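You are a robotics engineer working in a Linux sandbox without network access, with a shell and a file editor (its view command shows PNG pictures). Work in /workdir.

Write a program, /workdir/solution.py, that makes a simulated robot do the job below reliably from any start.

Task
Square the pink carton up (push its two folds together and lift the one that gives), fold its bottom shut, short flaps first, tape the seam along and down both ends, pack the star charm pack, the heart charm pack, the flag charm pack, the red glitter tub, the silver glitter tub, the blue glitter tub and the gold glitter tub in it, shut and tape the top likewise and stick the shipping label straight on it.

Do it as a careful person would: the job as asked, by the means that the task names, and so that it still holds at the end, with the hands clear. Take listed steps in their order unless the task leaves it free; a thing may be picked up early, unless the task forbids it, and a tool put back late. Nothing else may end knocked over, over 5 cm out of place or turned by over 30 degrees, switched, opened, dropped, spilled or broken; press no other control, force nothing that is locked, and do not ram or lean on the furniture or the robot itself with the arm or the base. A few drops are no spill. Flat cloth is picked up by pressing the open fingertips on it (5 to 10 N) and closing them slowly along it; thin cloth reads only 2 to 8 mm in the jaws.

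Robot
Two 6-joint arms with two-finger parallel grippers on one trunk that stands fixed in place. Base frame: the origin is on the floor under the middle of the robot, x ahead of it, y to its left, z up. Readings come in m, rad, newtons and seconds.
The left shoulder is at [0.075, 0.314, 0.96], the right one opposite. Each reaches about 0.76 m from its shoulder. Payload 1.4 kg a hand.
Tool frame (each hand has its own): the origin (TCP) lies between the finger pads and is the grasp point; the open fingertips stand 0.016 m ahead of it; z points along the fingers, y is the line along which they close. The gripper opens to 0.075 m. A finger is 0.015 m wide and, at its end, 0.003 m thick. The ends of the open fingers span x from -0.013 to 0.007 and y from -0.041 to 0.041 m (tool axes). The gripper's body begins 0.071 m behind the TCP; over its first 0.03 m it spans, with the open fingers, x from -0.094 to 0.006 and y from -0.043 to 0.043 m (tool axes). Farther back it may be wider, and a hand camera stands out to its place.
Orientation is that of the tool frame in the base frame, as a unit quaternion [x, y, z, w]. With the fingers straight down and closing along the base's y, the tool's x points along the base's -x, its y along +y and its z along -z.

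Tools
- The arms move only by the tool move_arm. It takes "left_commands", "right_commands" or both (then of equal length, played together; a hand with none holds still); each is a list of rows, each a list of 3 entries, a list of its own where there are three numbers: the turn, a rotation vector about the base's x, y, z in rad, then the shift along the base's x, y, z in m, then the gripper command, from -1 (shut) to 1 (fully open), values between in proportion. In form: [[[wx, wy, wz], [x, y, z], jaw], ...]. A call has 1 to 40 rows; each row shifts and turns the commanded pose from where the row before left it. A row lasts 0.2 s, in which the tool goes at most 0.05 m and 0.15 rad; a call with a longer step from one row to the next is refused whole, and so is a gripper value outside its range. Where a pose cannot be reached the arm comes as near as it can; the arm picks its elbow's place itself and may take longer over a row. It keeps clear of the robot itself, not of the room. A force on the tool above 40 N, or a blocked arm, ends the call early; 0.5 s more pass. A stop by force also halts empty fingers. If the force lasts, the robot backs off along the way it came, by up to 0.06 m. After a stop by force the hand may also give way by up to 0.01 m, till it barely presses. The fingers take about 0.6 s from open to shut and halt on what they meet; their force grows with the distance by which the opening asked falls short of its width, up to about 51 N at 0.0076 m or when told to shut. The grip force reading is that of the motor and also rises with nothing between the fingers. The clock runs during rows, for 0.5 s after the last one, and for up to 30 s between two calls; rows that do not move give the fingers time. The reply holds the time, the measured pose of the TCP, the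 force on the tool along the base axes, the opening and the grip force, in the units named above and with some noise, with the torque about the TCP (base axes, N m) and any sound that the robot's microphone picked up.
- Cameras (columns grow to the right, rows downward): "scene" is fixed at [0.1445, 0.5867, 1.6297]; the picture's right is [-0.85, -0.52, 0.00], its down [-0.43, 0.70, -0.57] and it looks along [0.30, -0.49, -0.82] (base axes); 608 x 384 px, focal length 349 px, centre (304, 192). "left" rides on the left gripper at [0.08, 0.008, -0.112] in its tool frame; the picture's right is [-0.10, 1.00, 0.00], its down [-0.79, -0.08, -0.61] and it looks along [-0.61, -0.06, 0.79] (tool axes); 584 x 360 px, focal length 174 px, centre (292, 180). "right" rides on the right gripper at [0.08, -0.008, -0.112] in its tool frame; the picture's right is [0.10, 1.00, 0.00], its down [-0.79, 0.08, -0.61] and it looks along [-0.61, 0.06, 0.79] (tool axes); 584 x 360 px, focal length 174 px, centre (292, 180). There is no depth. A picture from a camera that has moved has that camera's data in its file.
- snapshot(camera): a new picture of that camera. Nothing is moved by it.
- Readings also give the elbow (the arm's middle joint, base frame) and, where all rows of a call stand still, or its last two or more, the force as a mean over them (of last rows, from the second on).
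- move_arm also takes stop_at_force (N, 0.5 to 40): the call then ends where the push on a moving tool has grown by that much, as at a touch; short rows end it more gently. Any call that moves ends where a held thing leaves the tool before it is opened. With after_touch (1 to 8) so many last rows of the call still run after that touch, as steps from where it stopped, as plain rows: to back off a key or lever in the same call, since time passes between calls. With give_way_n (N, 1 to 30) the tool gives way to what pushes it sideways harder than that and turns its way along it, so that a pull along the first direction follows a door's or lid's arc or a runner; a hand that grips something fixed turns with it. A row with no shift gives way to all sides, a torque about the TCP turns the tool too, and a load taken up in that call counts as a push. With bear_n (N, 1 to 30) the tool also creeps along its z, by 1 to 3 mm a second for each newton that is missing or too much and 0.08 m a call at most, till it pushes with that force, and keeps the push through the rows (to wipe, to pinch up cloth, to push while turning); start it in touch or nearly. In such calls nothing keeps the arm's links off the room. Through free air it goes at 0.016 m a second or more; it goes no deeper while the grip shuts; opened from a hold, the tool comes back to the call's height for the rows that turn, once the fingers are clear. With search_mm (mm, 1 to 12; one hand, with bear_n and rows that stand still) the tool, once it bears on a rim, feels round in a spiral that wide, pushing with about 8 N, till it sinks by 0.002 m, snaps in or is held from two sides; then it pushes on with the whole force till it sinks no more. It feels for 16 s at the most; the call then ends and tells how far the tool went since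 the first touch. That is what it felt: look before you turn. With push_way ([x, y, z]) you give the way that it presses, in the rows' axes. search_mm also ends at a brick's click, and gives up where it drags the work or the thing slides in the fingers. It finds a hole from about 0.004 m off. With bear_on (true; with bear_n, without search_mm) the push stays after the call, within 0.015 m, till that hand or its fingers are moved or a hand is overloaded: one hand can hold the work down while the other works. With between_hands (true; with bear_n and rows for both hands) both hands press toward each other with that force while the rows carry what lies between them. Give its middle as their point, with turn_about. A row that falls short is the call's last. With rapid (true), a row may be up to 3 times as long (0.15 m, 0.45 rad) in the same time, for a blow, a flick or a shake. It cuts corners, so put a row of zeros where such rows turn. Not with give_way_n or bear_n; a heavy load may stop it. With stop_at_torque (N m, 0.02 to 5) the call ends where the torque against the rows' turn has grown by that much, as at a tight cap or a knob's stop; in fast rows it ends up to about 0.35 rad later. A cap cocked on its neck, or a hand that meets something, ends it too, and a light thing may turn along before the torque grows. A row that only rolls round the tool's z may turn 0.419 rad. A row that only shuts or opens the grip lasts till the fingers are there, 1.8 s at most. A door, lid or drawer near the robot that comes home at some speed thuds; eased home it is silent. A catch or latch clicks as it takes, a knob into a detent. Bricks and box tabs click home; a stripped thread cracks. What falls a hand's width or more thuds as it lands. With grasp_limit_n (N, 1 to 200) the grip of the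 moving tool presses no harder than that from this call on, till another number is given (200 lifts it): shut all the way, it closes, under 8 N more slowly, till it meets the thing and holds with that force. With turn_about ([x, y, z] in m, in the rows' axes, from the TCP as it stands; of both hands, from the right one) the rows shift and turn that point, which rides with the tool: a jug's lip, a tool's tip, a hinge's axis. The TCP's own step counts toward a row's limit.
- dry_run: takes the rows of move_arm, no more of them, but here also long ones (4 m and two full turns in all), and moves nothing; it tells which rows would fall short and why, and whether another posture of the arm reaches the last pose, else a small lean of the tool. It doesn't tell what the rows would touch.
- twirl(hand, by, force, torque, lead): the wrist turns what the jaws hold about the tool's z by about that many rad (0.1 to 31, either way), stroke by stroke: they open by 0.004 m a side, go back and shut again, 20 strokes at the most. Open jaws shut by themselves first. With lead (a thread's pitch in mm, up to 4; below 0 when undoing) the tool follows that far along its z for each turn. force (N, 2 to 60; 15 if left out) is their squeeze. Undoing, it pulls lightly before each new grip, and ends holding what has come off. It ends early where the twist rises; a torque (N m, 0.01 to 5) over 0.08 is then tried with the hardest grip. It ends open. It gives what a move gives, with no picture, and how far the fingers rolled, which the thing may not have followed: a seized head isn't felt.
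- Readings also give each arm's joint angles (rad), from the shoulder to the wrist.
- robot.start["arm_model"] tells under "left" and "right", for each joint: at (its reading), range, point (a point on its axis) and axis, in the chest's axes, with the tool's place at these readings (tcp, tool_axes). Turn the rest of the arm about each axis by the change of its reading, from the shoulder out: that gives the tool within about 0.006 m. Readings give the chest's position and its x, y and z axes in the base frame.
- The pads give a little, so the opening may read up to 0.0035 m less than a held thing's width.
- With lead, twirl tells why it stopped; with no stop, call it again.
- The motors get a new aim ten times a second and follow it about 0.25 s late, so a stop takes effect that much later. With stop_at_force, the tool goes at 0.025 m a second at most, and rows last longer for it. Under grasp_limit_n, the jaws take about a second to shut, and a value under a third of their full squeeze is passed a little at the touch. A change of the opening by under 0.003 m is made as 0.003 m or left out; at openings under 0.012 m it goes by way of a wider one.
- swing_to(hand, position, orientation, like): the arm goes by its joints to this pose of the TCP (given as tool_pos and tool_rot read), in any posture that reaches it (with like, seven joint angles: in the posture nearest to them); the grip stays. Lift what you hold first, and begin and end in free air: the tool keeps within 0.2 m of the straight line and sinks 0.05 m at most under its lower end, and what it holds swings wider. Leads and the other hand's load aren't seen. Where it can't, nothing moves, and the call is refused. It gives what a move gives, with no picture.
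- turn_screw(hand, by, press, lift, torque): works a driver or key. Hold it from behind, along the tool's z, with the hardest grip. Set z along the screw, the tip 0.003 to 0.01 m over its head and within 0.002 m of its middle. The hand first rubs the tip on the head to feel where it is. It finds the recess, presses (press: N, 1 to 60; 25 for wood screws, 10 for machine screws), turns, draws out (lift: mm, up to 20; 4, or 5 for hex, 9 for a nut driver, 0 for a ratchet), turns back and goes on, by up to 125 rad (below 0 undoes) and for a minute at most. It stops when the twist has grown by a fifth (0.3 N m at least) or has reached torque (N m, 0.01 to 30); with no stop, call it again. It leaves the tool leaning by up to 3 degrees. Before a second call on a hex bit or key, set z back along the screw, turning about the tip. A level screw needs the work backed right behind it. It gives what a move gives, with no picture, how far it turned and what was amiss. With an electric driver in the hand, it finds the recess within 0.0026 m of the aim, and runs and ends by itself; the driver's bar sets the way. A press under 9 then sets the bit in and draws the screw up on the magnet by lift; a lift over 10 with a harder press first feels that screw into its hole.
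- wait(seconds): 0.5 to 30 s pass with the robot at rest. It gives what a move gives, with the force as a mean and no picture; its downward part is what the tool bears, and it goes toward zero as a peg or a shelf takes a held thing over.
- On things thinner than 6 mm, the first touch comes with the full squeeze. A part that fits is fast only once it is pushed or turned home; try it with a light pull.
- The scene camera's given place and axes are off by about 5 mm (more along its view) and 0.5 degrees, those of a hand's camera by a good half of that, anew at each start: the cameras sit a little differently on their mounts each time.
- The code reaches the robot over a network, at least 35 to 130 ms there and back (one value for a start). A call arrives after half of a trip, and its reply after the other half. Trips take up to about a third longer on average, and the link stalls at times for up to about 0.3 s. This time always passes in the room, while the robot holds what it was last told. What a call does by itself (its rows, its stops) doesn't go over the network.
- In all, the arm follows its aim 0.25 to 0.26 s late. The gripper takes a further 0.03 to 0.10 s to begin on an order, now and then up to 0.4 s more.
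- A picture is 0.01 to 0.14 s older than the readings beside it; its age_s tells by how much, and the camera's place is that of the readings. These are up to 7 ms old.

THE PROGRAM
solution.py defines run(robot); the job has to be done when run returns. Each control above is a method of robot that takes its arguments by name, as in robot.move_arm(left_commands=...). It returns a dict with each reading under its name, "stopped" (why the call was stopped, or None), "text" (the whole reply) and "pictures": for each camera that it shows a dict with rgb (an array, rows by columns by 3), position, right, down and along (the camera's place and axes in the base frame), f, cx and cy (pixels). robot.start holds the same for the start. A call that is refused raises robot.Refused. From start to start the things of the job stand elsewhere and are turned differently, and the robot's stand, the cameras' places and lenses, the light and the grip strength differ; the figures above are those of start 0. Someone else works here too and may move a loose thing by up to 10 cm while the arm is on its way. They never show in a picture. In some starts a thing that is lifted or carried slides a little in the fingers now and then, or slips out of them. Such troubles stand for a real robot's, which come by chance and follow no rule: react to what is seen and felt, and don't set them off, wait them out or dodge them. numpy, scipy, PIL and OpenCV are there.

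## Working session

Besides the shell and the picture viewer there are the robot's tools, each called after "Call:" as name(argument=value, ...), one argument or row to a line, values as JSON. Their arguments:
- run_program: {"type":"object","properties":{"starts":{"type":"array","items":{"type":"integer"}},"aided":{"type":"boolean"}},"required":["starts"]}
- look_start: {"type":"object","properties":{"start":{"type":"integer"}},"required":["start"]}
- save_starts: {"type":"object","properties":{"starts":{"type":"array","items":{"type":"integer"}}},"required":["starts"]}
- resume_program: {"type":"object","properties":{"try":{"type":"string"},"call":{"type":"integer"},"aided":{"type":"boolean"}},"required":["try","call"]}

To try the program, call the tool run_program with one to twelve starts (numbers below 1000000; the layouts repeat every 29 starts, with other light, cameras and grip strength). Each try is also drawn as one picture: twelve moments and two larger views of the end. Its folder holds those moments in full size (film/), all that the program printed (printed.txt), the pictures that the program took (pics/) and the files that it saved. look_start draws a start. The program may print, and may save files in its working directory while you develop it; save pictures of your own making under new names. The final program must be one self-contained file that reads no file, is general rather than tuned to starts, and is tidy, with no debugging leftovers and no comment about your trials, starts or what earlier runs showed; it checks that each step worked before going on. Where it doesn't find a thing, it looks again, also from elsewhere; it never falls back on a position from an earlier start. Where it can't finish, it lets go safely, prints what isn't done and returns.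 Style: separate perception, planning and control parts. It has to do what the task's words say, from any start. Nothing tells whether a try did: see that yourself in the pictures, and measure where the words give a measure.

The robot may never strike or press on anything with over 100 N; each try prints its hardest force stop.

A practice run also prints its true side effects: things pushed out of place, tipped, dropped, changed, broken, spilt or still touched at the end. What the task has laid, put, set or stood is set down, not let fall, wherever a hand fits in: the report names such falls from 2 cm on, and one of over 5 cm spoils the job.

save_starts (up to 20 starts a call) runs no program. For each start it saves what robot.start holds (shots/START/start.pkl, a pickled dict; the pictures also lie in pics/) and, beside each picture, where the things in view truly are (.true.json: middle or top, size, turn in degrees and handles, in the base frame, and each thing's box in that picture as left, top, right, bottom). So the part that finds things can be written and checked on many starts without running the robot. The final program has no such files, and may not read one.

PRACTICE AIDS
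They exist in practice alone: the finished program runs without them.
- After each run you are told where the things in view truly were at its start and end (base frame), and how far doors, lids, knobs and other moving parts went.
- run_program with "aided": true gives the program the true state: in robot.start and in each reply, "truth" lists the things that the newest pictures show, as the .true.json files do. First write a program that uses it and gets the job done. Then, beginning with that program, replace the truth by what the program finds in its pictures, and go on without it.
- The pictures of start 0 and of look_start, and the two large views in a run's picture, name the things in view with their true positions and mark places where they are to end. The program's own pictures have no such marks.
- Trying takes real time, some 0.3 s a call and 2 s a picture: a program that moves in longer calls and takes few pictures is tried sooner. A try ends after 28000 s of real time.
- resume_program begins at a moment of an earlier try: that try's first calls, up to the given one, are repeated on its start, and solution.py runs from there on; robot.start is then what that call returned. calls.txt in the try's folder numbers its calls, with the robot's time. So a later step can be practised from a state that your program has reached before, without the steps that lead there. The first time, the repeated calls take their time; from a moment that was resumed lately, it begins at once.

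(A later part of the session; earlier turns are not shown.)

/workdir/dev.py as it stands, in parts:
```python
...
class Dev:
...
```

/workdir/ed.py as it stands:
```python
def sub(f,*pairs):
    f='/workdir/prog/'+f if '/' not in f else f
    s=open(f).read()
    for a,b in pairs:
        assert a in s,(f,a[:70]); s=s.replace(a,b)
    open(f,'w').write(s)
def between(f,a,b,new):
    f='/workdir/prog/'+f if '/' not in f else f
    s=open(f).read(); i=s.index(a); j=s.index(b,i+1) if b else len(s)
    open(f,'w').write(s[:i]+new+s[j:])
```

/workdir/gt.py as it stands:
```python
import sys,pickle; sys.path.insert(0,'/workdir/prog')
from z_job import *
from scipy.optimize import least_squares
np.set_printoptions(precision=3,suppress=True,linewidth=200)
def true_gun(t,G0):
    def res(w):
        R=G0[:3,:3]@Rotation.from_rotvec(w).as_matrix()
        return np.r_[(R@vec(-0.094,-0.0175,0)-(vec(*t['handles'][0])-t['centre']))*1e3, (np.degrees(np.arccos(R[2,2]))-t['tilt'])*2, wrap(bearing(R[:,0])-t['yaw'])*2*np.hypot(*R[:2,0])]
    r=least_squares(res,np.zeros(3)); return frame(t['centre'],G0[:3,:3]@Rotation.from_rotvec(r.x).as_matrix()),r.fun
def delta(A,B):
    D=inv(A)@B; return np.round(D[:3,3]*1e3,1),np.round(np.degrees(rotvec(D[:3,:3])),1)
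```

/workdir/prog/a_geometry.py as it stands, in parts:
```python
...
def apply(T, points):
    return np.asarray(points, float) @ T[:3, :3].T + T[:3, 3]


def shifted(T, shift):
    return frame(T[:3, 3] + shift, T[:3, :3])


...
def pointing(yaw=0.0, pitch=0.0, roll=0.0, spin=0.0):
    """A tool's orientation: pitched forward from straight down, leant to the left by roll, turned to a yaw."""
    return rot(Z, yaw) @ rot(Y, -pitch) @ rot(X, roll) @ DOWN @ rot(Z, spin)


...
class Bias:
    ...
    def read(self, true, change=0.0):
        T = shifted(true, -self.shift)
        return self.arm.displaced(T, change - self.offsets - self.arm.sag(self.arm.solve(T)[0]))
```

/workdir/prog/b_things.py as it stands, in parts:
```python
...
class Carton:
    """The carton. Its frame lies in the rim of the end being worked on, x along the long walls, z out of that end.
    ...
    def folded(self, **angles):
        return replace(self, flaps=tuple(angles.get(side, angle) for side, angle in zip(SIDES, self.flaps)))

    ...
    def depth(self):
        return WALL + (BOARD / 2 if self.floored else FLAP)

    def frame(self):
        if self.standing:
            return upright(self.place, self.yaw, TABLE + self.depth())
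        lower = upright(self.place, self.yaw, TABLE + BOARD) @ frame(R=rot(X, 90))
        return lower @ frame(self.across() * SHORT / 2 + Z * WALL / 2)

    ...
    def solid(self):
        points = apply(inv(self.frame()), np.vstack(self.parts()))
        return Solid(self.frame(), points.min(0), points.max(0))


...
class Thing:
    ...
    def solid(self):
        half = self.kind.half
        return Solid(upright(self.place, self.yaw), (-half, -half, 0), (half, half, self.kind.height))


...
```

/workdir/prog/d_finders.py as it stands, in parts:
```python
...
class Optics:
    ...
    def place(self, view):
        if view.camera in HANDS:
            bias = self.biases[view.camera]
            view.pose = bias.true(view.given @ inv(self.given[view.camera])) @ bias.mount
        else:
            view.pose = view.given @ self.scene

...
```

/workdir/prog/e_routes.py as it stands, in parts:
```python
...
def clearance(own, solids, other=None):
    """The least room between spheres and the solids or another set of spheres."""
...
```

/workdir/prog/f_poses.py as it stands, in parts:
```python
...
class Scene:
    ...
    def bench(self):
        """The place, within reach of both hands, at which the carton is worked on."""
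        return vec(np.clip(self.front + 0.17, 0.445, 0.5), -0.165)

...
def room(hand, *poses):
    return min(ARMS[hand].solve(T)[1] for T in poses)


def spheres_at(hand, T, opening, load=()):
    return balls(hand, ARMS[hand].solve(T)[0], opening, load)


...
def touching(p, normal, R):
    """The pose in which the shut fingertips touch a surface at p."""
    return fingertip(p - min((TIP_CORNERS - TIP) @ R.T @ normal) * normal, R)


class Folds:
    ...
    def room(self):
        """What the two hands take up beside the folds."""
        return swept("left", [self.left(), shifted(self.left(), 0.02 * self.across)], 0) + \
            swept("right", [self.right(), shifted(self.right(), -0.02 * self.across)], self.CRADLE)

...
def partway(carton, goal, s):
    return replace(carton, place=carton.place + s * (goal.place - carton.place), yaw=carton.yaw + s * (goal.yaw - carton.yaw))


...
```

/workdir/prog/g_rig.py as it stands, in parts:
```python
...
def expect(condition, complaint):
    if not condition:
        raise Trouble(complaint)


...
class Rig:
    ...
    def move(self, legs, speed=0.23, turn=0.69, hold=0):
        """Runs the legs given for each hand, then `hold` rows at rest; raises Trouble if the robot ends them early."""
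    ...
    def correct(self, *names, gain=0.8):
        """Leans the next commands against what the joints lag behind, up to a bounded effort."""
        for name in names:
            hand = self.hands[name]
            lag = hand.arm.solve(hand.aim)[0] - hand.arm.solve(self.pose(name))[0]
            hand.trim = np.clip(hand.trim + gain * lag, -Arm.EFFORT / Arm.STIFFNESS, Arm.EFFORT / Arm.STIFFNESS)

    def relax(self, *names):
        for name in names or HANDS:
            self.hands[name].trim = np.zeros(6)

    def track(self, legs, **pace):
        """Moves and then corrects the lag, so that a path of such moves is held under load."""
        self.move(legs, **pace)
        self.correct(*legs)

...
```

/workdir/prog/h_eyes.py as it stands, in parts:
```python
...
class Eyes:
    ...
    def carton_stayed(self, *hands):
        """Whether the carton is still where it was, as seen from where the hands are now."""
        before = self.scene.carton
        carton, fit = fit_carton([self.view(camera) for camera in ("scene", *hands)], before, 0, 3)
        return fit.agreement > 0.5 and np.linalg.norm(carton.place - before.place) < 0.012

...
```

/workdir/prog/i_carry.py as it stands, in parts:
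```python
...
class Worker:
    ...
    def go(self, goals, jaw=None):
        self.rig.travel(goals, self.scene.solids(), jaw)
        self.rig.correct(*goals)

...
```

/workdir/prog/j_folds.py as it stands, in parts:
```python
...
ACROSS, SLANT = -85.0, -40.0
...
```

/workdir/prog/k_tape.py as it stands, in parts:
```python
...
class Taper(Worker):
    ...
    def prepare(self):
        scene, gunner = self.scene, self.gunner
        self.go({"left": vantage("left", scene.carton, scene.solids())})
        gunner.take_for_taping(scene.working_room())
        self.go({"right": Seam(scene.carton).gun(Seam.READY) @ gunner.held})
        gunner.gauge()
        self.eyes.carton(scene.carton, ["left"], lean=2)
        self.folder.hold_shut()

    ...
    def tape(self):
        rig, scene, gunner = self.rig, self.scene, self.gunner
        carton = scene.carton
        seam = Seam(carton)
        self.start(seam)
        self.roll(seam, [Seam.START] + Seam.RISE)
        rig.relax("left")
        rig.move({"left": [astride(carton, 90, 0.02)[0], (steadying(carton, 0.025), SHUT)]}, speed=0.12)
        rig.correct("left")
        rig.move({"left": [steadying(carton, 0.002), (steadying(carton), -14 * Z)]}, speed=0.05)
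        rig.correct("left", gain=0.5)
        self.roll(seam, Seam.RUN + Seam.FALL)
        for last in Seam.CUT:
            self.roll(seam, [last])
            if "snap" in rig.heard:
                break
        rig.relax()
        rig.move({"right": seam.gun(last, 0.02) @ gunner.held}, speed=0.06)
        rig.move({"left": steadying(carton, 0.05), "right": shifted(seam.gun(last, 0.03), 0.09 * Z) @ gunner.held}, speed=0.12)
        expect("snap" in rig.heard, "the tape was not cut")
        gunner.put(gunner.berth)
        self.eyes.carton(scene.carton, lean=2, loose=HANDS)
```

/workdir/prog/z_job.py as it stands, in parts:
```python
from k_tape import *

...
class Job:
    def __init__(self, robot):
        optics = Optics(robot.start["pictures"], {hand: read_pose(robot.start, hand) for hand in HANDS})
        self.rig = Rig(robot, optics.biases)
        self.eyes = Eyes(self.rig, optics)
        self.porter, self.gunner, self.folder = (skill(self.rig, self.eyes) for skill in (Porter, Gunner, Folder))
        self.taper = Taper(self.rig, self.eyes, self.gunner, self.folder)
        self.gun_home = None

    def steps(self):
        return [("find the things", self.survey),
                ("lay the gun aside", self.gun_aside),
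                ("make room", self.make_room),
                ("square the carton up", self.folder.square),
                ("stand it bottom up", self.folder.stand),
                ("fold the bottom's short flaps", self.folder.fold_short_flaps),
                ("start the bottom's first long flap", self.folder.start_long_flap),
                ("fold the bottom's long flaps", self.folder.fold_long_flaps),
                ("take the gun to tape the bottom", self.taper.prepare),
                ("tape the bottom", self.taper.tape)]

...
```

```bash
cd /workdir && sed -n 1,141p prog/f_poses.py; sed -n 165,334p prog/f_poses.py
```

```text
from e_routes import *

# ---------------------------------------------------------------------------------------------------------------------
# Planning: where the hands look from, and where things are put
# ---------------------------------------------------------------------------------------------------------------------

REST = {hand: frame((0.3, 0.42 * SIDE[hand], 0.98), pointing(0, 20)) for hand in HANDS}
# Joint values that show the flat carton under widely different turns of each wrist joint.
CALIBRATION = {"left": [(0.72, -0.03, 2.58, -0.67, 1.26, -1.58), (0.38, -0.25, 2.28, 0.17, 0.86, -0.66),
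                        (0.14, 0.72, 1.28, 1.02, 0.6, 0.34), (1.02, 0.94, 1.03, 0.26, 1.57, 1.59),
                        (0.5, 0.13, 2.58, -0.6, 1.26, 1.69), (1.03, 0.69, 0.9, 1.17, 2.18, 0.06),
                        (1.14, 1.27, 0.67, 0.06, 2.15, -0.92)],
               "right": [(-0.32, 0.02, 2.58, -0.75, 1.69, -1.56), (-0.66, 0.07, 2.07, 0.48, 1.0, -0.82),
                         (-0.91, 0.63, 1.66, 0.93, 0.44, -0.46), (-0.12, 0.66, 1.41, 1.22, 1.03, 0.39),
                         (1.06, 0.61, 1.61, 0.93, 2.56, -0.74), (0.86, 0.36, 1.88, 0.77, 2.56, 1.1),
                         (0.6, 0.0, 2.57, -0.64, 1.84, 1.56)]}
OVER_GOODS = [frame((x, 0.12, z), pointing(0, pitch)) for x, z, pitch in ((0.32, 0.92, 0), (0.46, 0.92, 12), (0.56, 0.93, 26))]
OVER_GUN = [frame((x, -0.56, 0.95), pointing(-20, pitch)) for x, pitch in ((0.36, 8), (0.5, 24))]
UNSURVEYED = FURNITURE + [Solid(frame(), (0.2, -1, 0), (1, 1, 0.83)), Solid(frame(), (0.6, -0.6, 0), (1, 0.1, 1.05))]
HOVER = 0.07 * Z


@dataclass
class Scene:
    """What is known of the table. `goods` holds what is still to be packed; `gun` is None while it is in the hand."""

    carton: Carton
    goods: dict
    gun: np.ndarray
    label: Thing
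    front: float
    clutter: list

    def solids(self, *without):
        """All obstacles but the named ones."""
        named = {"table": [TABLE_TOP], "carton": [self.carton.solid()], "gun": [] if self.gun is None else Gun.solids(self.gun)}
        named.update((kind, [thing.solid()]) for kind, thing in self.goods.items())
        return STAND + self.clutter + [solid for name in named if name not in without for solid in named[name]]

    def bench(self):
        """The place, within reach of both hands, at which the carton is worked on."""
        return vec(np.clip(self.front + 0.17, 0.445, 0.5), -0.165)

    def working_room(self):
        """What the carton sweeps as it is turned round and over."""
        return [Solid(upright(self.bench(), 0), (-x, -y, 0), (x, y, 0.2)) for x, y in ((0.15, 0.13), (0.09, 0.165))]


def room(hand, *poses):
    return min(ARMS[hand].solve(T)[1] for T in poses)


def spheres_at(hand, T, opening, load=()):
    return balls(hand, ARMS[hand].solve(T)[0], opening, load)


def swept(hand, poses, opening):
    """Boxes round those parts of a hand that come down among the things on the table."""
    low = [ball for T in poses for ball in spheres_at(hand, T, opening) if ball[2] - ball[3] < TABLE + 0.075]
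    return [Solid(frame(ball[:3]), -ball[3] - vec(0, 0, 0.012), (ball[3], ball[3], 0.1)) for ball in low]


def merit(hand, poses, solids, opening, enough=0.012):
    """How comfortable poses are: 1 when they are well within reach and clear of the solids, under 0 when they are not."""
    reach = room(hand, *poses) / 0.25 - 0.2
    if reach < 0:
        return reach - 10
    free = min(clearance(spheres_at(hand, T, opening), solids) for T in poses) / enough + 0.4
    return min(reach, 1) * min(free, 1) if free > 0 else free


def eye(target, distance, R):
    """The pose in which a hand's camera sees a point from a distance, clear of its own fingers."""
    return frame(np.asarray(target) - R @ (vec(0.08, 0, -0.112) + distance * vec(-sin(12), 0, cos(12))), R)


def vantage(hand, carton, solids):
    """A pose from which a hand sees the whole carton from its own side."""
    target = np.vstack(carton.parts()).mean(0)
    options = [eye(target, distance, pointing(-SIDE[hand] * yaw, pitch))
               for distance in (0.38, 0.42, 0.34) for pitch in (35, 45, 25) for yaw in (60, 50, 70, 40)]
    return max(options, key=lambda T: merit(hand, [T], solids, 0.075, 0.06))


def opening_for(thing):
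    return min(2 * thing.kind.half + 0.024, 0.075)


def hover(T):
    """Above a grasp, and for a slanting one somewhat nearer."""
    return shifted(T, HOVER - 0.02 * T[:3, 2] * [1, 1, 0])


def comfort(hand, thing, T, solids):
    return merit(hand, [T, hover(T)], solids, opening_for(thing))


def best_grasp(hand, thing, solids):
    """The most comfortable way to take a thing from above by two opposite sides, and its merit.

    Far things are taken with the hand slanting, nearer than by their middle, and if need be a little askew.
    """
    yaws = sorted(wrap(thing.yaw + np.arange(0, 360, thing.kind.symmetry or 15)), key=lambda yaw: abs(yaw + 25 * SIDE[hand]))
    best = -np.inf, None
    for pitch, askew, worth in ((12, 0, 1), (0, 0, 1), (24, 0, 1), (-15, 0, 1), (36, 0, 0.95), (44, 0, 0.9), (50, 0, 0.8),
                                (50, 12, 0.5), (50, -12, 0.5)):
        short = (thing.kind.half - 0.016) * (pitch > 45)
        for yaw in yaws:
            if best[0] < worth:
                T = upright(thing.place, yaw + askew) @ frame((-short, 0, 0.0225), pointing(0, pitch))
                value = comfort(hand, thing, T, solids)
                best = max(best, (min(value, value * worth), T), key=lambda option: option[0])
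    return best[::-1]


def best_release(hand, thing, grasp, places, solids, fits):
    """Where among the places a thing held in a grasp is best set down: the thing as it then stands, and the pose."""
    held, best = inv(upright(thing.place, thing.yaw)) @ grasp, (0.0, None, None)
    for rank, place in enumerate(places):
        worth = 1 - 0.5 * rank / len(places)
        for turn in (0, 20, -20, 40, -40, 60, -60):
            there, T = Thing(thing.kind, place, thing.yaw + turn), upright(place, thing.yaw + turn) @ held
            if best[0] < worth and (value := worth * comfort(hand, there, T, solids)) > best[0]:
                best = max(best, (value * fits(there), there, T), key=lambda option: option[0])
    return best[1:]


def footprint(thing):
    return np.array([[*thing.place, TABLE + 0.02, thing.kind.half * (1.3 if thing.kind.symmetry else 1)]])


def free_places(thing, scene, wanted, keep_out):
    """Places on the table with room round them, from the nearest to the one wanted on."""
    places = grid((scene.front + 0.055, -0.1), (scene.front + 0.37, 0.45), TABLE + 0.02, 0.015).reshape(-1, 3)
    size = footprint(thing)[0, 3]
    free = np.min([solid.distance(places) for solid in scene.solids("table", thing.kind)], 0) - size
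    allowed = np.min([solid.distance(places) for solid in keep_out], 0) > size + 0.008
    cost = np.linalg.norm(places[:, :2] - wanted, axis=1) + 10 * (0.03 - free).clip(0)
    return [places[k, :2] for k in np.argsort(cost) if allowed[k] and free[k] > 0.01][:60]



# ---------------------------------------------------------------------------------------------------------------------
# Planning: the hands on the carton
# ---------------------------------------------------------------------------------------------------------------------


def fingertip(p, R, at=(0.0, 0.0)):
    """The pose that brings a point of the fingertips' end to p."""
    return frame(p, R) @ frame(-TIP - vec(*at, 0))


def touching(p, normal, R):
    """The pose in which the shut fingertips touch a surface at p."""
    return fingertip(p - min((TIP_CORNERS - TIP) @ R.T @ normal) * normal, R)


class Folds:
    """Poses at the two folds of the lying carton, by y and z across it; the right fingers cradle theirs as it rises."""

    LEFT, RIGHT, CRADLE, ARM = LONG / 2 + 0.002, -LONG / 2 - SHORT - 0.002, 0.05, SHORT + 0.002

    def __init__(self, carton):
        self.frame = upright(carton.place, carton.yaw + 90)
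        self.across, self.hinge = self.frame[:3, 1], vec(-LONG / 2, 0.003)
        self.x, self.pitch, self.ease = np.interp(carton.place[0], [0.35, 0.5], [0.03, -0.02]), 20.0, 0.0
        while self.pitch < 40 and room("left", shifted(self.left(), HOVER)) < 0.25:
            self.pitch += 2
        while self.ease < 1.2 and room("right", shifted(self.right(), HOVER), self.lifting(60)[0]) < 0.12:
            self.ease += 0.1

    def left(self):
        """The left fingertip on the table beside its fold."""
        return self.frame @ fingertip((self.x, self.LEFT + 0.01, 0), pointing(15, self.pitch, -38), (0.007, -0.003))

    def right(self, y=RIGHT - 0.012, z=0.005, angle=0.0):
        """The corner of the right hand's lower finger at a point: to begin with, as high as the notch in the fold."""
        risen = ramp(angle, 25, 75)
        R = pointing((12 - 8 * self.ease) * (1 - risen), 25 + 2 * self.ease - 10 * risen * (1 - self.ease), self.roll(angle))
        return self.frame @ fingertip((self.x, y, z), R, (-0.008, -self.CRADLE / 2))

    def roll(self, angle):
        return np.interp(angle, [20, 60, 90, 145], vec(35, 45, 45, 20) - self.ease * vec(9, 7, 0, 0))

    def room(self):
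        """What the two hands take up beside the folds."""
        return swept("left", [self.left(), shifted(self.left(), 0.02 * self.across)], 0) + \
            swept("right", [self.right(), shifted(self.right(), -0.02 * self.across)], self.CRADLE)

    def feel(self, T):
        """Takes the place of the hinge from the pose in which the right finger touches its fold."""
        fold = apply(inv(self.frame) @ T, TIP + [-0.008, -self.CRADLE / 2, 0])[1:]
        self.hinge = fold + self.ARM * vec(cos(2), -sin(2))

    def lifting(self, angle, out=0.0):
        """The right hand's pose and push when its wall stands at an angle to the table."""
        fold = self.hinge + self.ARM * vec(-cos(angle), sin(angle))
        risen, roll = ramp(angle, 25, 75), self.roll(angle)
        depth = risen * self.CRADLE / 2 / np.tan(np.radians(max(angle, 90) / 2)) - out
        p = fold + depth * vec(sin(roll), -cos(roll)) - ramp(angle, 60, 90) * self.CRADLE / 2 * vec(cos(roll), sin(roll))
        way = unit(vec(0, *(self.hinge + [LONG, 0] - fold)) if angle <= 100 else vec(0, 0.3, -1))
        return self.right(*p, angle), self.frame[:3, :3] @ way * np.interp(angle, [12, 30, 60, 100, 110], [20, 10, 4, 4, 6])


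FLAP_GRIP = frame((-0.055, 0, 0), axes(X, y=-Z))


def upper_flap_grip(carton):
    """Poses in which the right hand takes the near flap of the lying carton's upper wall and bends it up."""
    edge = apply(carton.flap("left"), (0, 0, FLAP))
    R = rot(Z, carton.yaw + 90) @ rot(Y, 50) @ FLAP_GRIP[:3, :3]
    around = frame(edge + 0.018 * R[:, 2] - 0.02 * R[:, 1], R)
    return backed(around, 0.06), around, frame(edge + 0.02 * R[:, 2] + rot(Z, carton.yaw + 90) @ vec(0.012, 0, 0.05), R)


def standing_grip(carton, flare, inward, rise):
    """The hand on that same flap, now the standing carton's right one."""
    hinge = carton.frame() @ frame((0, inward - SHORT / 2 - BOARD / 2, 0.003 + rise))
    return hinge @ frame(R=rot(Z, -90) @ rot(Y, 90 + flare)) @ FLAP_GRIP


def partway(carton, goal, s):
    return replace(carton, place=carton.place + s * (goal.place - carton.place), yaw=carton.yaw + s * (goal.yaw - carton.yaw))


def hinge_axes(carton, side):
    """A wall's outward normal, and the direction along it that leads away from the robot."""
    F = carton.flap(side, 0)
    return F[:3, 1], F[:3, 0] * np.sign(F[0, 0])


def on_flap(carton, side, angle, R, reach, along, out=0.0):
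    """The shut fingertips on a flap's outer face, so far from its hinge and so far along it."""
    F = carton.flap(side, angle)
    return touching(apply(F, (0, BOARD / 2 + out, reach)) + along * hinge_axes(carton, side)[1], F[:3, 1], R)


def ramping(carton, side, angle, out=0.0):
    """The sloping flank of the right hand's shut fingers on the edge of a short flap: it bears down on it steeply."""
    normal, along = hinge_axes(carton, side)
    R = axes(-Z + 0.36 * (along + normal), x=normal - 0.25 * along * (side == "near"))
    F, flank = carton.flap(side, angle), R @ vec(-sin(43), 0, -cos(43))
    up = flank / np.linalg.norm(flank - (flank @ along) * along) if flank @ F[:3, 1] < 0 else F[:3, 2]
    lift = BOARD / 2 + out + max(0, -0.015 * R[:, 0] @ F[:3, 1])
    return fingertip(apply(F, (0, lift, FLAP - 0.001)) - 0.011 * up, R, (-0.008, 0))


def overbending(carton, hand, angle, out=0.0):
    """A hand's shut fingertips on the short flap at its own side; the hand leans further where it has far to reach."""
    side, lean, forward, offset = ("near", 0.65, 0.53, 0.025) if hand == "left" else ("far", 0.47, 0.32, 0.01)
    normal, along = hinge_axes(carton, side)
    for ease in np.arange(0, 0.5, 0.02):
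        R = axes(-Z - (lean + ease * ramp(angle, 130, 70)) * normal + (forward + ease) * along,
                 x=normal - 0.3 * along * (hand == "left"))
        T = on_flap(carton, side, angle, R, 0.065, offset, out)
        if room(hand, T) > 0.25:
            break
    return T


def between_flaps(carton, height, across=-0.025, lean=22):
    """The right hand's fingertips in the gap between the short flaps, opening toward them."""
    return carton.frame() @ fingertip((0, across, height), axes(vec(0, sin(lean), -cos(lean)), x=-Y))


def flap_grip(carton, angle, off=0.0):
    """The left hand gripping the long flap at its side by the near end."""
    F, along = carton.flap("left", angle), carton.frame()[:3, 0]
    z = sin(66) * along - cos(66) * F[:3, 2]
    return frame(apply(F, (0.05 + off) * Z) - (0.088 + 0.3 * off) * along, axes(z, x=-along))


def flap_push(carton, side, angle, rest):
    """The force that holds a long flap at an angle against the spring of its crease."""
    return -carton.flap(side, angle)[:3, 1] * np.clip(0.17 * (angle - rest), 0, 0.06 * max(angle, 0) + 1.2)


def least_pitch(hand, pose, lowest, enough=0.22):
    """The least pitch, from the lowest on, at which a hand has room in pose(pitch)."""
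    return next((pitch for pitch in np.arange(lowest, lowest + 24, 1.5) if room(hand, pose(pitch)) > enough), lowest + 24)


def pressing(carton, side, angle, out=0.0):
    """A hand's shut fingertips on the long flap at its own side."""
    def pose(pitch):
        R = pointing(carton.yaw - 25, pitch) if side == "left" else pointing(carton.yaw + 15, pitch, np.interp(angle, [0, 90], [42, 35]))
        return on_flap(carton, side, angle, R, np.interp(angle, [40, 90], [0.063, 0.055]), -0.02, out)

    return pose(least_pitch(side, pose, np.interp(angle, [35, 90], [52, 40]) if side == "left" else 20))


def astride(carton, angle, height=0.0):
    """The left hand's pose and opening when its fingertips bear on both long flaps near their near ends."""
    span = SHORT + BOARD * (1 + cos(angle))
    opening = min(0.075, span - 2 * 0.057 * sin(angle))
    reach = min(FLAP, (span - opening) / 2 / sin(angle))

    def pose(pitch):
        return carton.frame() @ fingertip((-0.075, 0, reach * cos(angle) + BOARD / 2 + height), pointing(-8, pitch), (0.007, 0))

    return pose(least_pitch("left", pose, 37)), opening


def steadying(carton, height=0.0):
    """The left hand's shut fingertips on the shut end, beside the tape's way."""
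    def pose(pitch):
        return carton.frame() @ touching(vec(-0.04, 0.055, BOARD / 2 + height), Z, pointing(-45, pitch, 0, -40))

    return pose(least_pitch("left", pose, 44))
```

```bash
cd /workdir && sed -n 1,150p prog/j_folds.py; grep -n "def pointing" -A10 prog/a_geometry.py; grep -n "def fit_carton" -B22 -A22 prog/d_finders.py
```

```text
from i_carry import *

# ---------------------------------------------------------------------------------------------------------------------
# Control: squaring the carton up, standing it and folding its flaps
# ---------------------------------------------------------------------------------------------------------------------

ACROSS, SLANT = -85.0, -40.0


class Folder(Worker):
    """Works on the open carton. Short flaps are folded while it stands ACROSS the table, long ones at a SLANT."""

    def square(self):
        rig, carton = self.rig, self.scene.carton
        folds = Folds(carton)
        left, right = folds.left(), folds.right()
        angles = [angle for angle in (7, 12, 20, 30, 45, 60, 75, 90, 100) if angle > 90 - carton.lean]
        flat = carton.lean > 80
        ready = shifted(right, HOVER) if flat else folds.lifting(90 - carton.lean, 0.05)[0]
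        rig.move({"left": SHUT, "right": jaw_for(Folds.CRADLE)})
        self.go({"left": shifted(left, HOVER), "right": ready})
        expect(self.eyes.carton_stayed(*HANDS), "the carton has moved")
        rig.track({"left": shifted(left, 0.02 * Z), "right": shifted(right, 0.02 * Z) if flat else ready}, speed=0.12)
        rig.move({"left": shifted(left, -0.008 * Z), "right": shifted(right, -0.008 * Z) if flat else ready}, speed=0.04, hold=1)
        left, inward = rig.pose("left"), -folds.across
        if flat:
            right = shifted(right, rig.lag("right")[2] * Z - 0.008 * Z + 0.024 * folds.across)
            rig.move({"left": (left, -8 * Z), "right": right}, speed=0.05)
            rig.move({"left": (left, 8 * (inward - Z)), "right": (right, -8 * inward)}, speed=0.05, hold=1)
            left = rig.pose("left")
            folds.feel(rig.pose("right"))
            expect(abs(folds.hinge[0] + LONG / 2) < 0.022, "the fingers missed the carton's folds")
            rig.move({"left": (left, 20 * inward - 10 * Z), "right": folds.lifting(2)}, speed=0.05)
        for first in range(0, len(angles), 2):
            lifts = [folds.lifting(angle) for angle in angles[first:first + 2]]
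            rig.move({"left": [(left, -(push @ inward) * inward - 8 * Z) for _, push in lifts], "right": lifts}, speed=0.1)
        rig.move({"right": folds.lifting(108)})
        rig.relax("left")
        rig.move({"left": [shifted(left, 0.012 * (Z - inward)), shifted(left, 0.08 * (Z - inward))]})
        rig.move({"right": [folds.lifting(angle) for angle in (120, 130, 138)]}, speed=0.1)
        rig.move({"right": [folds.lifting(120), folds.lifting(100)[0], shifted(folds.lifting(85)[0], 0.035 * (Z + inward))]}, speed=0.15)
        expect(abs(self.eyes.carton(replace(carton, lean=6.0), lean=15).lean) < 20, "the carton did not stay square")

    def stand(self):
        """Stands the squared carton on its top flaps, so that its bottom is up."""
        rig, lying = self.rig, self.scene.carton
        before, around, bent = upper_flap_grip(lying)
        self.go({"left": REST["left"], "right": before}, OPEN)
        expect(self.eyes.carton_stayed("right"), "the carton has moved")
        rig.track({"right": around}, speed=0.1)
        rig.move({"right": [(blend(around, bent, 0.5), 0.0), (bent, SHUT)]}, speed=0.04)
        self.grip("right", SHUT, 0.0005, 0.008, "the carton's flap")
        rig.relax("right")
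        goal = Carton(self.scene.bench(), ACROSS, lying.lean).folded(right=-20)
        raised, over, down = shifted(bent, 0.1 * Z), standing_grip(goal, 17, 0.03, 0.055), standing_grip(goal, 15, 0, 0.005)
        rig.move({"right": raised}, speed=0.12)
        rig.track({"right": [frame((raised[:3, 3] + over[:3, 3]) / 2 + [-0.03, 0, 0.04], pointing(0, 30, -10)), over]})
        rig.move({"right": down}, speed=0.04, hold=1)
        self.let_go("right", 0.0, backed(down, 0.04))
        self.eyes.carton(goal, lean=12, loose=SIDES)

    def ramp_down(self, side):
        """Starts a short flap off, bearing on it so steeply that the open carton neither slides nor folds flat."""
        rig, carton = self.rig, self.scene.carton
        start = max(0.0, carton.angle(side))
        ready = shifted(ramping(carton, side, start), 0.012 * Z + 0.004 * hinge_axes(carton, side)[0])
        self.go({"right": shifted(ready, 0.015 * Z)}, SHUT)
        rig.track({"right": ready})
        for angle in (12, 24, 35, 44, 52):
            rig.move({"right": (ramping(carton, side, max(angle, start)), -4 * Z)})
            rig.correct("right", gain=0.5)
        rig.relax("right")
        rig.move({"right": [ramping(carton, side, 35, 0.002), shifted(ramping(carton, side, 20, 0.006), 0.03 * Z)]}, speed=0.12)
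        self.eyes.carton(carton.folded(**{side: 28.0}), loose=SIDES)

    def fold_short_flaps(self):
        """Bends both short flaps far inward at once, so that they stay nearly shut."""
        rig, carton = self.rig, self.scene.carton
        if not carton.floored and min(carton.angle("near"), carton.angle("far")) < 18:
            for side in ("far", "near"):
                self.go({"left": REST["left"]})
                self.ramp_down(side)
            carton = self.scene.carton
        starts = dict(zip(HANDS, (carton.angle("near"), carton.angle("far"))))
        self.go({hand: overbending(carton, hand, starts[hand], 0.035) for hand in HANDS}, SHUT)
        rig.track({hand: overbending(carton, hand, starts[hand], 0.012) for hand in HANDS})
        for angle in (15, 30, 45, 60, 75, 90, 105, 120, 132, 140):
            if angle > min(starts.values()):
                rig.track({hand: overbending(carton, hand, max(angle, starts[hand] + 5)) for hand in HANDS})
        rig.relax()
        rig.move({hand: [overbending(carton, hand, *at) for at in ((115, 0.002), (80, 0.006), (50, 0.02), (20, 0.03))] for hand in HANDS},
                 speed=0.12)
        carton = self.eyes.carton(carton.folded(near=73, far=73), loose=SIDES)
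        expect(min(carton.angle("near"), carton.angle("far")) > 55, "a short flap sprang back")

    def spread(self):
        """Wedges the open right fingers between the short flaps, bears these down, and steers the carton to its slant."""
        rig, carton = self.rig, self.scene.carton
        self.go({"right": between_flaps(carton, 0.085, 0.0, 25)}, 0.2)
        rig.track({"right": [between_flaps(carton, 0.035), between_flaps(carton, 0.012)]}, speed=0.1)
        rig.move({"right": [between_flaps(carton, 0.007), jaw_for(0.07)]}, hold=1)
        rig.move({"right": [(between_flaps(carton, -0.015), -8 * Z), (between_flaps(carton, -0.036), jaw_for(0.066), -6 * Z)]}, speed=0.04, hold=1)
        goal = replace(carton, place=self.scene.bench(), yaw=SLANT)
        rig.relax("right")
        rig.track({"right": [between_flaps(partway(carton, goal, s), -0.03) for s in np.linspace(0, 1, 5)]}, speed=0.07, turn=0.4)
        rig.move({"right": (between_flaps(goal, -0.036), -3 * Z)}, speed=0.05, hold=1)
        self.eyes.carton(goal.folded(near=105, far=105), ["left"])

    def start_long_flap(self):
        """Bends the left flap in over the short ones while these are held down; it then holds them by itself."""
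        rig = self.rig
        self.spread()
        carton = self.scene.carton
        start = carton.angle("left")
        self.go({"left": flap_grip(carton, start, 0.06)}, 0.2)
        rig.track({"left": flap_grip(carton, start)}, speed=0.1)
        rig.move({"left": flap_grip(carton, start)})
        self.grip("left", SHUT, 0.0005, 0.008, "the long flap")
        for angle in (15, 30, 45):
            rig.track({"left": flap_grip(carton, max(angle, start))})
        rig.relax("right")
        rig.move({"right": [0.0, 0.0, 0.0, between_flaps(carton, 0.03, -0.035, 20), between_flaps(carton, 0.09, -0.045, 25)]})
        self.go({"right": vantage("right", carton, self.scene.solids())})
        for angle in (58, 70):
            rig.track({"left": flap_grip(carton, angle)})
        rig.relax("left")
        rig.move({"left": flap_grip(carton, 36)})
        self.let_go("left", -0.3, flap_grip(carton, 36, 0.06))
        carton = self.eyes.carton(carton.folded(left=30, near=86, far=86), loose=HANDS)
        expect(carton.angle("left") > 22, "the long flap did not go in over the short ones")

    def fold_long_flaps(self):
        """Presses both long flaps shut at once, from opposite sides; they then stay half shut."""
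        rig, carton = self.rig, self.scene.carton
        starts = {side: carton.angle(side) - 3 for side in HANDS}
        self.go({side: shifted(pressing(carton, side, starts[side], 0.035), 0.02 * Z) for side in HANDS}, SHUT)
        rig.track({side: pressing(carton, side, starts[side], 0.012) for side in HANDS})
        for angles in ((38, -3), (48, 6), (60, 9), (74, 9), (86, 9), (93, 9)):
            rig.track({side: (pressing(carton, side, max(angle, starts[side])), flap_push(carton, side, angle, starts[side]))
                       for side, angle in zip(HANDS, angles)})
        for angle in (24, 40, 56, 70, 82, 93):
            push = flap_push(carton, "right", angle, starts["right"])
            rig.move({"left": (pressing(carton, "left", 93), -10 * Z - 0.6 * push * [1, 1, 0]),
                      "right": (pressing(carton, "right", max(angle, starts["right"])), push)})
            rig.correct("right")
        rig.relax()
        rig.move({side: [pressing(carton, side, *at) for at in ((70, 0.003), (48, 0.012), (35, 0.035))] for side in HANDS}, speed=0.1)
        carton = self.eyes.carton(carton.folded(left=42, right=42, near=88, far=88), loose=HANDS)
        expect(min(carton.angle("left"), carton.angle("right")) > 34, "a long flap sprang back")

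101:def pointing(yaw=0.0, pitch=0.0, roll=0.0, spin=0.0):
102-    """A tool's orientation: pitched forward from straight down, leant to the left by roll, turned to a yaw."""
103-    return rot(Z, yaw) @ rot(Y, -pitch) @ rot(X, roll) @ DOWN @ rot(Z, spin)
104-
105-
106-def blend(A, B, s):
107-    return frame(A[:3, 3] + s * (B[:3, 3] - A[:3, 3]), matrix(s * rotvec(B[:3, :3] @ A[:3, :3].T)) @ A[:3, :3])
108-
109-
110-def gap(A, B):
111-    """Distance and angle (rad) between two poses."""
102-    return found
103-
104-
105-def search_carton(views, guess, span, turn):
106-    """The place and yaw, roughly, at which the carton's shape covers the most pink and the least else."""
107-    masks = []
108-    for view in views:
109-        pink = view.layer("pink")[0] * view.clear
110-        masks.append(cv2.resize(2 * pink - view.clear, None, fx=0.25, fy=0.25, interpolation=cv2.INTER_AREA) / (pink.sum() + 500))
111-    best = -np.inf, guess
112-    for yaw in guess.yaw + np.arange(-turn, turn + 1, 7.5):
113-        corners = np.vstack(replace(guess, yaw=yaw).parts())
114-        for shift in grid((-span, -span), (span + 0.001, span + 0.001), 0.0, 0.02).reshape(-1, 3):
115-            score = 0
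116-            for view, mask in zip(views, masks):
117-                hull = cv2.convexHull((view.project(corners + shift).clip(-2e4, 2e4) * 4).astype(np.int32))
118-                score += mask[cv2.fillConvexPoly(np.zeros(mask.shape, np.uint8), hull, 1, shift=4) > 0].sum()
119-            if score > best[0]:
120-                best = score, replace(guess, place=guess.place + shift[:2], yaw=yaw)
121-    return best[1]
122-
123-
124:def fit_carton(views, guess, lean=6.0, flaps=15.0):
125-    """The carton that fits the pink outline best; lean and flaps tell how far those may be from the guess."""
126-    def carton(x):
127-        return replace(guess, place=x[:2], yaw=np.degrees(x[2]), lean=np.degrees(x[3]), flaps=tuple(np.degrees(x[4:])))
128-
129-    start = np.r_[guess.place, np.radians([guess.yaw, guess.lean, *guess.flaps])]
130-    prior = spread(0.02, 0.02, np.radians([8, lean, *np.broadcast_to(flaps, 4)]) + 1e-4)
131-    poses = [view.pose for view in views]
132-    fit = fit_outline(lambda x: ({"pink": carton(x).parts()}, poses), start, prior, views, (20, 14, 9, 6, 4, 3), (0.0015, 0.004))
133-    return carton(fit.values), fit
134-
135-
136-def flap_angle(views, carton, side):
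137-    """The angle at which the edges of a flap, whose cut faces stand out pale, lie best on edges in the pictures."""
138-    half, angles = (LONG if side in HANDS else SHORT) / 2 - SLOT, np.arange(-45, 96, 1.5)
139-    edges = [(x, 0, FLAP) for x in np.linspace(0.004 - half, half - 0.004, 30)]
140-    edges += [(x, BOARD / 2, z) for x in (-half, half) for z in np.linspace(0.025, FLAP - 0.004, 8)]
141-    points, score = np.array([apply(carton.flap(side, angle), edges) for angle in angles]), 0
142-    for view in views:
143-        pixels = view.project(points)
144-        score = score + ((sample(view.edges(), pixels) - 0.3) * (sample(view.clear, pixels) > 0.99)).sum(1)
145-    return angles[score.argmax()] - 2
146-
```

```bash
cd /workdir && cat > t35.py <<'E'
from gt import *
import pickle
exec(open('dry.py').read().split("MODS=")[0].split("np.set_print")[1].split('\n',1)[1])
def pose(c,hand,depth,th,lam,spin,side=0):
    s=SIDE[hand]; F=c.frame(); n=-s*F[:3,0]
    return touching(apply(F,(-s*(LONG/2+BOARD),side,-depth)),n,pointing(c.yaw+90,th,-s*lam,spin))
def free(hand,T,c,extra):
    b=spheres_at(hand,T,0); b=b[b[:,3]>0.02]
    return min(clearance(b,[c.solid()])+0.008,clearance(b,STAND+extra))
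for phi in (-20,-35,-50,-70,-88):
  for hand in HANDS:
    res=[]
    for th in range(-30,66,10):
      for lam in (15,25,35,45):
        for spin in (-60,-30,0,30,60):
            v=[]
            for x,y,fr in ((0.445,-0.165,0.24),(0.525,-0.13,0.33),(0.5,-0.18,0.33)):
                c=Carton(vec(x,y),phi); T=pose(c,hand,0.03,th,lam,spin)
                v.append((room(hand,T,shifted(T,0.06*Z)),free(hand,T,c,[])))
            r,f=np.min(v,0); res.append((min(r,0.45)+min(0,f-0.01)*20,th,lam,spin,round(r,2),round(f,3)))
    res.sort(reverse=True); print(phi,hand,[tuple(map(float,r[1:])) for r in res[:2]],'spin0',[tuple(map(float,r[1:])) for r in res if r[3]==0][:2])
E
python3 t35.py
```

```text
-20 left [(20.0, 45.0, 30.0, 0.49, 0.011), (10.0, 45.0, 30.0, 0.47, 0.011)] spin0 [(30.0, 45.0, 0.0, -0.03, 0.015), (20.0, 45.0, 0.0, -0.04, 0.015)]
-20 right [(60.0, 15.0, -60.0, -0.54, -0.043), (60.0, 15.0, -30.0, -0.47, -0.048)] spin0 [(60.0, 15.0, 0.0, -0.63, -0.052), (50.0, 15.0, 0.0, -0.77, -0.057)]
-35 left [(20.0, 45.0, 30.0, 0.9, 0.011), (10.0, 45.0, 30.0, 0.84, 0.011)] spin0 [(30.0, 45.0, 0.0, 0.45, 0.015), (40.0, 45.0, 0.0, 0.51, 0.01)]
-35 right [(60.0, 15.0, 0.0, 0.25, -0.011), (60.0, 15.0, 30.0, -0.19, 0.007)] spin0 [(60.0, 15.0, 0.0, 0.25, -0.011), (50.0, 15.0, 0.0, -0.26, -0.011)]
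-50 left [(60.0, 45.0, 30.0, 0.63, 0.01), (50.0, 45.0, 30.0, 0.77, 0.011)] spin0 [(50.0, 45.0, 0.0, 0.8, 0.015), (40.0, 45.0, 0.0, 0.92, 0.015)]
-50 right [(60.0, 15.0, 60.0, 0.55, 0.018), (50.0, 15.0, 60.0, 0.51, 0.018)] spin0 [(60.0, 25.0, 0.0, 0.46, 0.002), (60.0, 15.0, 0.0, 0.58, -0.011)]
-70 left [(60.0, 45.0, 30.0, 0.77, 0.011), (60.0, 45.0, 0.0, 0.73, 0.015)] spin0 [(60.0, 45.0, 0.0, 0.73, 0.015), (50.0, 45.0, 0.0, 0.8, 0.015)]
-70 right [(60.0, 25.0, 60.0, 0.57, 0.024), (60.0, 25.0, 30.0, 0.59, 0.014)] spin0 [(60.0, 35.0, 0.0, 0.45, 0.009), (50.0, 35.0, 0.0, 0.56, 0.009)]
-88 left [(60.0, 45.0, 30.0, 0.81, 0.011), (60.0, 45.0, 0.0, 0.82, 0.015)] spin0 [(60.0, 45.0, 0.0, 0.82, 0.015), (50.0, 45.0, 0.0, 0.93, 0.015)]
-88 right [(60.0, 45.0, -30.0, 0.46, 0.011), (60.0, 35.0, 60.0, 0.58, 0.029)] spin0 [(50.0, 45.0, 0.0, 0.51, 0.015), (40.0, 45.0, 0.0, 0.58, 0.015)]
```

```bash
cd /workdir && cat > t36.py <<'E'
from gt import *
def pose(c,hand,depth,th,lam,spin,t):
    s=SIDE[hand]; F=c.frame(); n=s*F[:3,1]
    return touching(apply(F,(t,s*(SHORT/2+BOARD),-depth)),n,pointing(c.yaw,th,-s*lam,spin))
def free(hand,T,c,extra):
    b=spheres_at(hand,T,0); b=b[b[:,3]>0.02]
    return min(clearance(b,[c.solid()])+0.008,clearance(b,STAND+extra))
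for t in (-0.06,-0.02):
 for phi in (-15,-35,-55,-70,-85):
  for hand in HANDS:
    res=[]
    for th in range(-30,66,10):
      for lam in (15,25,35,45):
        for spin in (-60,-30,0,30,60):
            v=[]
            for x,y,fr in ((0.445,-0.165,0.24),(0.525,-0.13,0.33),(0.5,-0.18,0.33)):
                c=Carton(vec(x,y),phi); T=pose(c,hand,0.02,th,lam,spin,t)
                v.append((room(hand,T,shifted(T,0.05*Z)),free(hand,T,c,[])))
            r,f=np.min(v,0); res.append((min(r,0.6)+min(0,f-0.01)*20,th,lam,spin,round(r,2),round(f,3)))
    res.sort(reverse=True); print(t,phi,hand[0],[tuple(map(float,r[1:])) for r in res[:2]],'spin0',[tuple(map(float,r[1:])) for r in res if r[3]==0][:1])
E
python3 t36.py | sed 's/\.0,/,/g'
```

```text
-0.06 -15 l [(60, 45, 30, 0.82, 0.011), (60, 45, 0, 0.87, 0.015)] spin0 [(60, 45, 0, 0.87, 0.015)]
-0.06 -15 r [(30, 45, 0, 0.6, 0.015), (30, 25, 30, 0.61, 0.014)] spin0 [(30, 45, 0, 0.6, 0.015)]
-0.06 -35 l [(60, 35, -30, 0.71, 0.02), (60, 35, -60, 0.69, 0.029)] spin0 [(50, 45, 0, 0.58, 0.015)]
-0.06 -35 r [(10, 25, 30, 0.7, 0.014), (0, 45, 0, 0.64, 0.015)] spin0 [(0, 45, 0, 0.64, 0.015)]
-0.06 -55 l [(60, 15, -60, 0.75, 0.018), (60, 15, -30, 0.77, 0.007)] spin0 [(60, 25, 0, 0.6, 0.002)]
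-0.06 -55 r [(-10, 35, 0, 0.61, 0.009), (-20, 35, 0, 0.65, 0.009)] spin0 [(-10, 35, 0, 0.61, 0.009)]
-0.06 -70 l [(60, 15, 30, 0.29, -0.021), (60, 15, 60, 0.36, -0.027)] spin0 [(60, 15, 0, -0.17, -0.008)]
-0.06 -70 r [(30, 45, -30, 0.53, 0.011), (50, 45, 0, 0.5, 0.015)] spin0 [(50, 45, 0, 0.5, 0.015)]
-0.06 -85 l [(60, 15, 60, -0.53, -0.027), (60, 15, 30, -0.7, -0.021)] spin0 [(60, 15, 0, -0.88, -0.016)]
-0.06 -85 r [(30, 45, -30, 0.62, 0.011), (20, 45, -30, 0.63, 0.011)] spin0 [(20, 45, 0, 0.1, 0.015)]
-0.02 -15 l [(60, 45, 30, 0.95, 0.011), (60, 45, 0, 0.92, 0.015)] spin0 [(60, 45, 0, 0.92, 0.015)]
-0.02 -15 r [(30, 45, 60, 0.69, 0.033), (30, 45, 30, 0.75, 0.025)] spin0 [(30, 45, 0, 0.76, 0.015)]
-0.02 -35 l [(60, 35, -30, 0.73, 0.02), (60, 35, -60, 0.71, 0.029)] spin0 [(60, 35, 0, 0.76, 0.009)]
-0.02 -35 r [(20, 25, 30, 0.69, 0.014), (10, 45, 30, 0.61, 0.025)] spin0 [(10, 45, 0, 0.68, 0.015)]
-0.02 -55 l [(60, 15, -60, 0.4, 0.018), (60, 15, -30, 0.42, 0.007)] spin0 [(60, 15, 0, 0.58, -0.011)]
-0.02 -55 r [(-20, 45, -30, 0.65, 0.011), (-30, 45, 0, 0.64, 0.015)] spin0 [(-30, 45, 0, 0.64, 0.015)]
-0.02 -70 l [(60, 15, 60, 0.26, -0.042), (60, 15, 30, -0.2, -0.029)] spin0 [(60, 15, 0, -0.35, -0.024)]
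-0.02 -70 r [(40, 35, 0, 0.59, 0.009), (50, 35, 0, 0.59, 0.009)] spin0 [(40, 35, 0, 0.59, 0.009)]
-0.02 -85 l [(60, 15, 60, -0.63, -0.05), (60, 15, 30, -0.8, -0.045)] spin0 [(60, 15, 0, -0.98, -0.038)]
-0.02 -85 r [(30, 45, -30, 0.68, 0.011), (20, 45, -30, 0.6, 0.011)] spin0 [(30, 45, 0, 0.25, 0.015)]
```

```bash
cd /workdir && cat >> prog/f_poses.py <<'E'


class Pinch:
    """Both hands' shut fingertips on opposite walls of the carton that stands bottom up: on its sides or on its ends.

    On the ends the tips lie on with their whole edge, whose friction is enough to tilt the lifted carton.
    """

    CARRIED = 46.0

    def __init__(self, ends):
        self.ends = ends
        self.normals = {hand: SIDE[hand] * (-X if ends else Y) for hand in HANDS}
        middle, half = (vec(0, -0.004, -0.038), LONG / 2) if ends else (vec(-0.055, 0, -0.02), SHORT / 2)
        self.middle, self.half = middle, half + BOARD

    def facing(self, hand, yaw, tilt):
        if self.ends:
            lean = 42 if hand == "left" else np.interp(yaw, [-85, -55], [38, 27])
            return pointing(yaw + 90, np.interp(tilt, [0, self.CARRIED, 90], [58, 58 - self.CARRIED, 12]), -SIDE[hand] * lean)
        if hand == "left":
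            return pointing(yaw, 55, np.interp(yaw, [-58, -20], [-17, -38]), -45)
        return pointing(yaw, np.interp(yaw, [-58, -20], [-10, 25]), 32, 20)

    def poses(self, carton, out=0.0, tilt=0.0, lift=0.0):
        """The hands' poses and outward normals, with the carton tilted away from the robot on its farther lower edge."""
        edge = frame((0, SHORT / 2 + BOARD, -carton.depth()))
        F = shifted(carton.frame() @ edge @ frame(R=rot(X, -tilt)) @ inv(edge), lift * Z)
        return {hand: (touching(apply(F, self.middle + (self.half + out) * normal), F[:3, :3] @ normal,
                                self.facing(hand, carton.yaw, tilt)), F[:3, :3] @ normal) for hand, normal in self.normals.items()}
E
cat > prog/l_turn.py <<'E'
from k_tape import *

# ---------------------------------------------------------------------------------------------------------------------
# Control: turning the carton over
# ---------------------------------------------------------------------------------------------------------------------


class Turner(Worker):
    """Pinches the carton between both hands to turn it round on the table, and to lay it on its side."""

    FORCE, HANDOVER = 12.0, -57.0

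    def close(self, pinch):
        rig, carton = self.rig, self.scene.carton
        ready = {hand: T for hand, (T, _) in pinch.poses(carton, 0.025).items()}
        self.go({hand: shifted(T, 0.05 * Z) for hand, T in ready.items()}, SHUT)
        expect(self.eyes.carton_stayed(*HANDS), "the carton has moved")
        rig.track(ready, speed=0.1)
        rig.track({hand: T for hand, (T, _) in pinch.poses(carton, 0.006).items()}, speed=0.06)
        pinch.half += self.lead(pinch.poses(carton))

    def lead(self, *stages, down=0.0, speed=0.08):
        """Takes the pinch through stages; returns how much farther apart than planned each hand stays."""
        rig = self.rig
        rig.move({hand: [(stage[hand][0], -self.FORCE * stage[hand][1] - down * Z) for stage in stages] for hand in HANDS},
                 speed=speed, turn=0.5)
        wider = np.mean([rig.lag(hand) @ stages[-1][hand][1] for hand in HANDS])
        expect(abs(wider) < 0.014, "the carton has slipped from between the hands")
        for hand, (T, normal) in stages[-1].items():
            rig.hands[hand].aim = shifted(T, wider * normal)
        rig.correct(*HANDS, gain=0.6)
        return wider

    def part(self, stage):
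        self.rig.relax()
        self.rig.move({hand: [shifted(T, 0.004 * normal), shifted(T, 0.03 * normal), shifted(T, 0.04 * normal + 0.06 * Z)]
                       for hand, (T, normal) in stage.items()}, speed=0.1)

    def drag(self, pinch, goal):
        carton = self.scene.carton
        for shares in ((0.15, 0.3), (0.5, 0.7), (0.85, 1.0)):
            self.lead(*(pinch.poses(partway(carton, goal, s)) for s in shares), down=0.7)
        self.scene.carton = goal

    def swivel(self):
        """Turns the carton so far that the right hand can get at its farther end."""
        scene, pinch = self.scene, Pinch(ends=False)
        if scene.carton.yaw > self.HANDOVER + 6:
            self.close(pinch)
            self.drag(pinch, replace(scene.carton, place=scene.bench() - [0.01, 0], yaw=self.HANDOVER))
            self.part(pinch.poses(scene.carton))
            expect(self.eyes.carton(scene.carton, lean=2).yaw < self.HANDOVER + 6, "the carton did not turn")

    def lay_down(self):
        """Lays the carton on its side, with its open top toward the robot."""
        scene, pinch = self.scene, Pinch(ends=True)
        self.close(pinch)
        self.drag(pinch, replace(scene.carton, place=scene.bench(), yaw=ACROSS))
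        carton, tilt = scene.carton, Pinch.CARRIED
        lying = Carton(vec(max(0.48, scene.front + 0.17), carton.place[1]), ACROSS, -carton.lean, standing=False, floored=True)
        foot = replace(carton, place=lying.place - (WALL / 2 + FLAP + SHORT / 2 + BOARD) * vec(-sin(ACROSS), cos(ACROSS)))
        self.lead(pinch.poses(carton, lift=0.025), speed=0.05)
        for s in (1 / 3, 2 / 3, 1):
            self.lead(pinch.poses(partway(carton, foot, s), tilt=s * tilt, lift=0.018))
        self.lead(pinch.poses(foot, tilt=tilt), speed=0.04)
        for tilts in ((52, 58), (65, 72), (79, 85), (90,)):
            self.lead(*(pinch.poses(foot, tilt=tilt) for tilt in tilts), down=1.5, speed=0.05)
        self.part(pinch.poses(foot, tilt=90))
        self.eyes.carton(lying, lean=3)
E
python3 - <<'E'
from ed import *
sub('z_job.py',("from k_tape import *","from l_turn import *"),
("self.porter, self.gunner, self.folder = (skill(self.rig, self.eyes) for skill in (Porter, Gunner, Folder))","self.porter, self.gunner, self.folder, self.turner = (skill(self.rig, self.eyes) for skill in (Porter, Gunner, Folder, Turner))"),
('''("tape the bottom", self.taper.tape)]''','''("tape the bottom", self.taper.tape),
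                ("turn the carton round", self.turner.swivel),
                ("lay it on its side", self.turner.lay_down),
                ("stand it upright", self.folder.stand)]'''))
sub('j_folds.py',("Carton(self.scene.bench(), ACROSS, lying.lean).folded","Carton(self.scene.bench(), ACROSS, lying.lean, floored=lying.floored).folded"),
('"""Stands the squared carton on its top flaps, so that its bottom is up."""','"""Stands the lying carton up by a flap of the end that faces the robot."""'))
sub('k_tape.py',("self.eyes.carton(scene.carton, lean=2, loose=HANDS)","self.eyes.carton(scene.carton, lean=2)"))
E
sed -i 's/        self.go({"left": vantage("left", scene.carton, scene.solids())})/&/' prog/k_tape.py; python3 dry.py -f "turn the carton" 2>&1 | grep -v "^t="
```

```text
0 t=360 cpu=11
1 t=367 cpu=11
4
   lay it on its side: clutter 0.003@close:18/l4
6
   lay it on its side: clutter 0.003@close:18/l4
7
   lay it on its side: clutter 0.003@close:18/l4
8
   lay it on its side: room r -0.272@part:36
10 t=361 cpu=11
14 t=367 cpu=11
19 t=384 cpu=11
20 t=366 cpu=11
24
   TROUBLE take the gun to tape the bottom: the right hand can't reach where it has to go ['prepare:39', 'take_for_taping:155', 'carry_to:190']
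28 t=365 cpu=12
```

```bash
cd /workdir && sed -i 's/\[58, 58 - self.CARRIED, 12\]/[58, 58 - self.CARRIED, 28]/' prog/f_poses.py && python3 dry.py -v -f "turn the carton" 8 4 10 2>&1 | grep -v "^t="
cat > solution.py <<'E'
import sys; sys.path.insert(0,'/workdir')
from dev import *
def run(robot):
    d=Dev(robot,verbose=('round','side','upright'),peek=('round','side','upright'))
    s=d.job.eyes.scene; s.carton=s.carton.folded(left=90,right=90)
    d.run()
E
```

```text
8
   turn the carton round: room l 0.379@carton:53, clutter 0.092@carton:53, things 0.131@part:36, room r 0.410@lead:25, arms 0.080@lead:25
   lay it on its side: room l 0.462@carton:53, clutter 0.035@close:18, things 0.074@part:36, room r 0.369@lead:25, arms 0.137@lead:25
   stand it upright: room l 0.465@stand:48, clutter 0.046@stand:48, things 0.193@stand:50, room r 0.323@let_go:35, arms 0.124@carton:53
4
   turn the carton round: room l 0.497@carton:53, clutter 0.046@carton:53, things 0.130@close:18, room r 0.379@lead:25, arms 0.085@lead:25
   lay it on its side: room l 0.616@close:16, clutter 0.003@close:18/l4, things 0.072@part:36, room r 0.328@carton:53, arms 0.138@lead:25
   stand it upright: room l 0.531@stand:48, clutter 0.046@stand:48, things 0.130@stand:50, room r 0.269@let_go:35, arms 0.123@carton:53
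10
   turn the carton round: room l 0.379@carton:53, clutter 0.092@carton:53, things 0.143@close:18, room r 0.410@lead:25, arms 0.080@lead:25
   lay it on its side: room l 0.512@close:16, clutter 0.035@close:18, things 0.105@part:36, room r 0.324@carton:53, arms 0.137@lead:25
   stand it upright: room l 0.531@stand:48, clutter 0.046@stand:48, things 0.260@stand:50, room r 0.323@let_go:35, arms 0.124@carton:53
```

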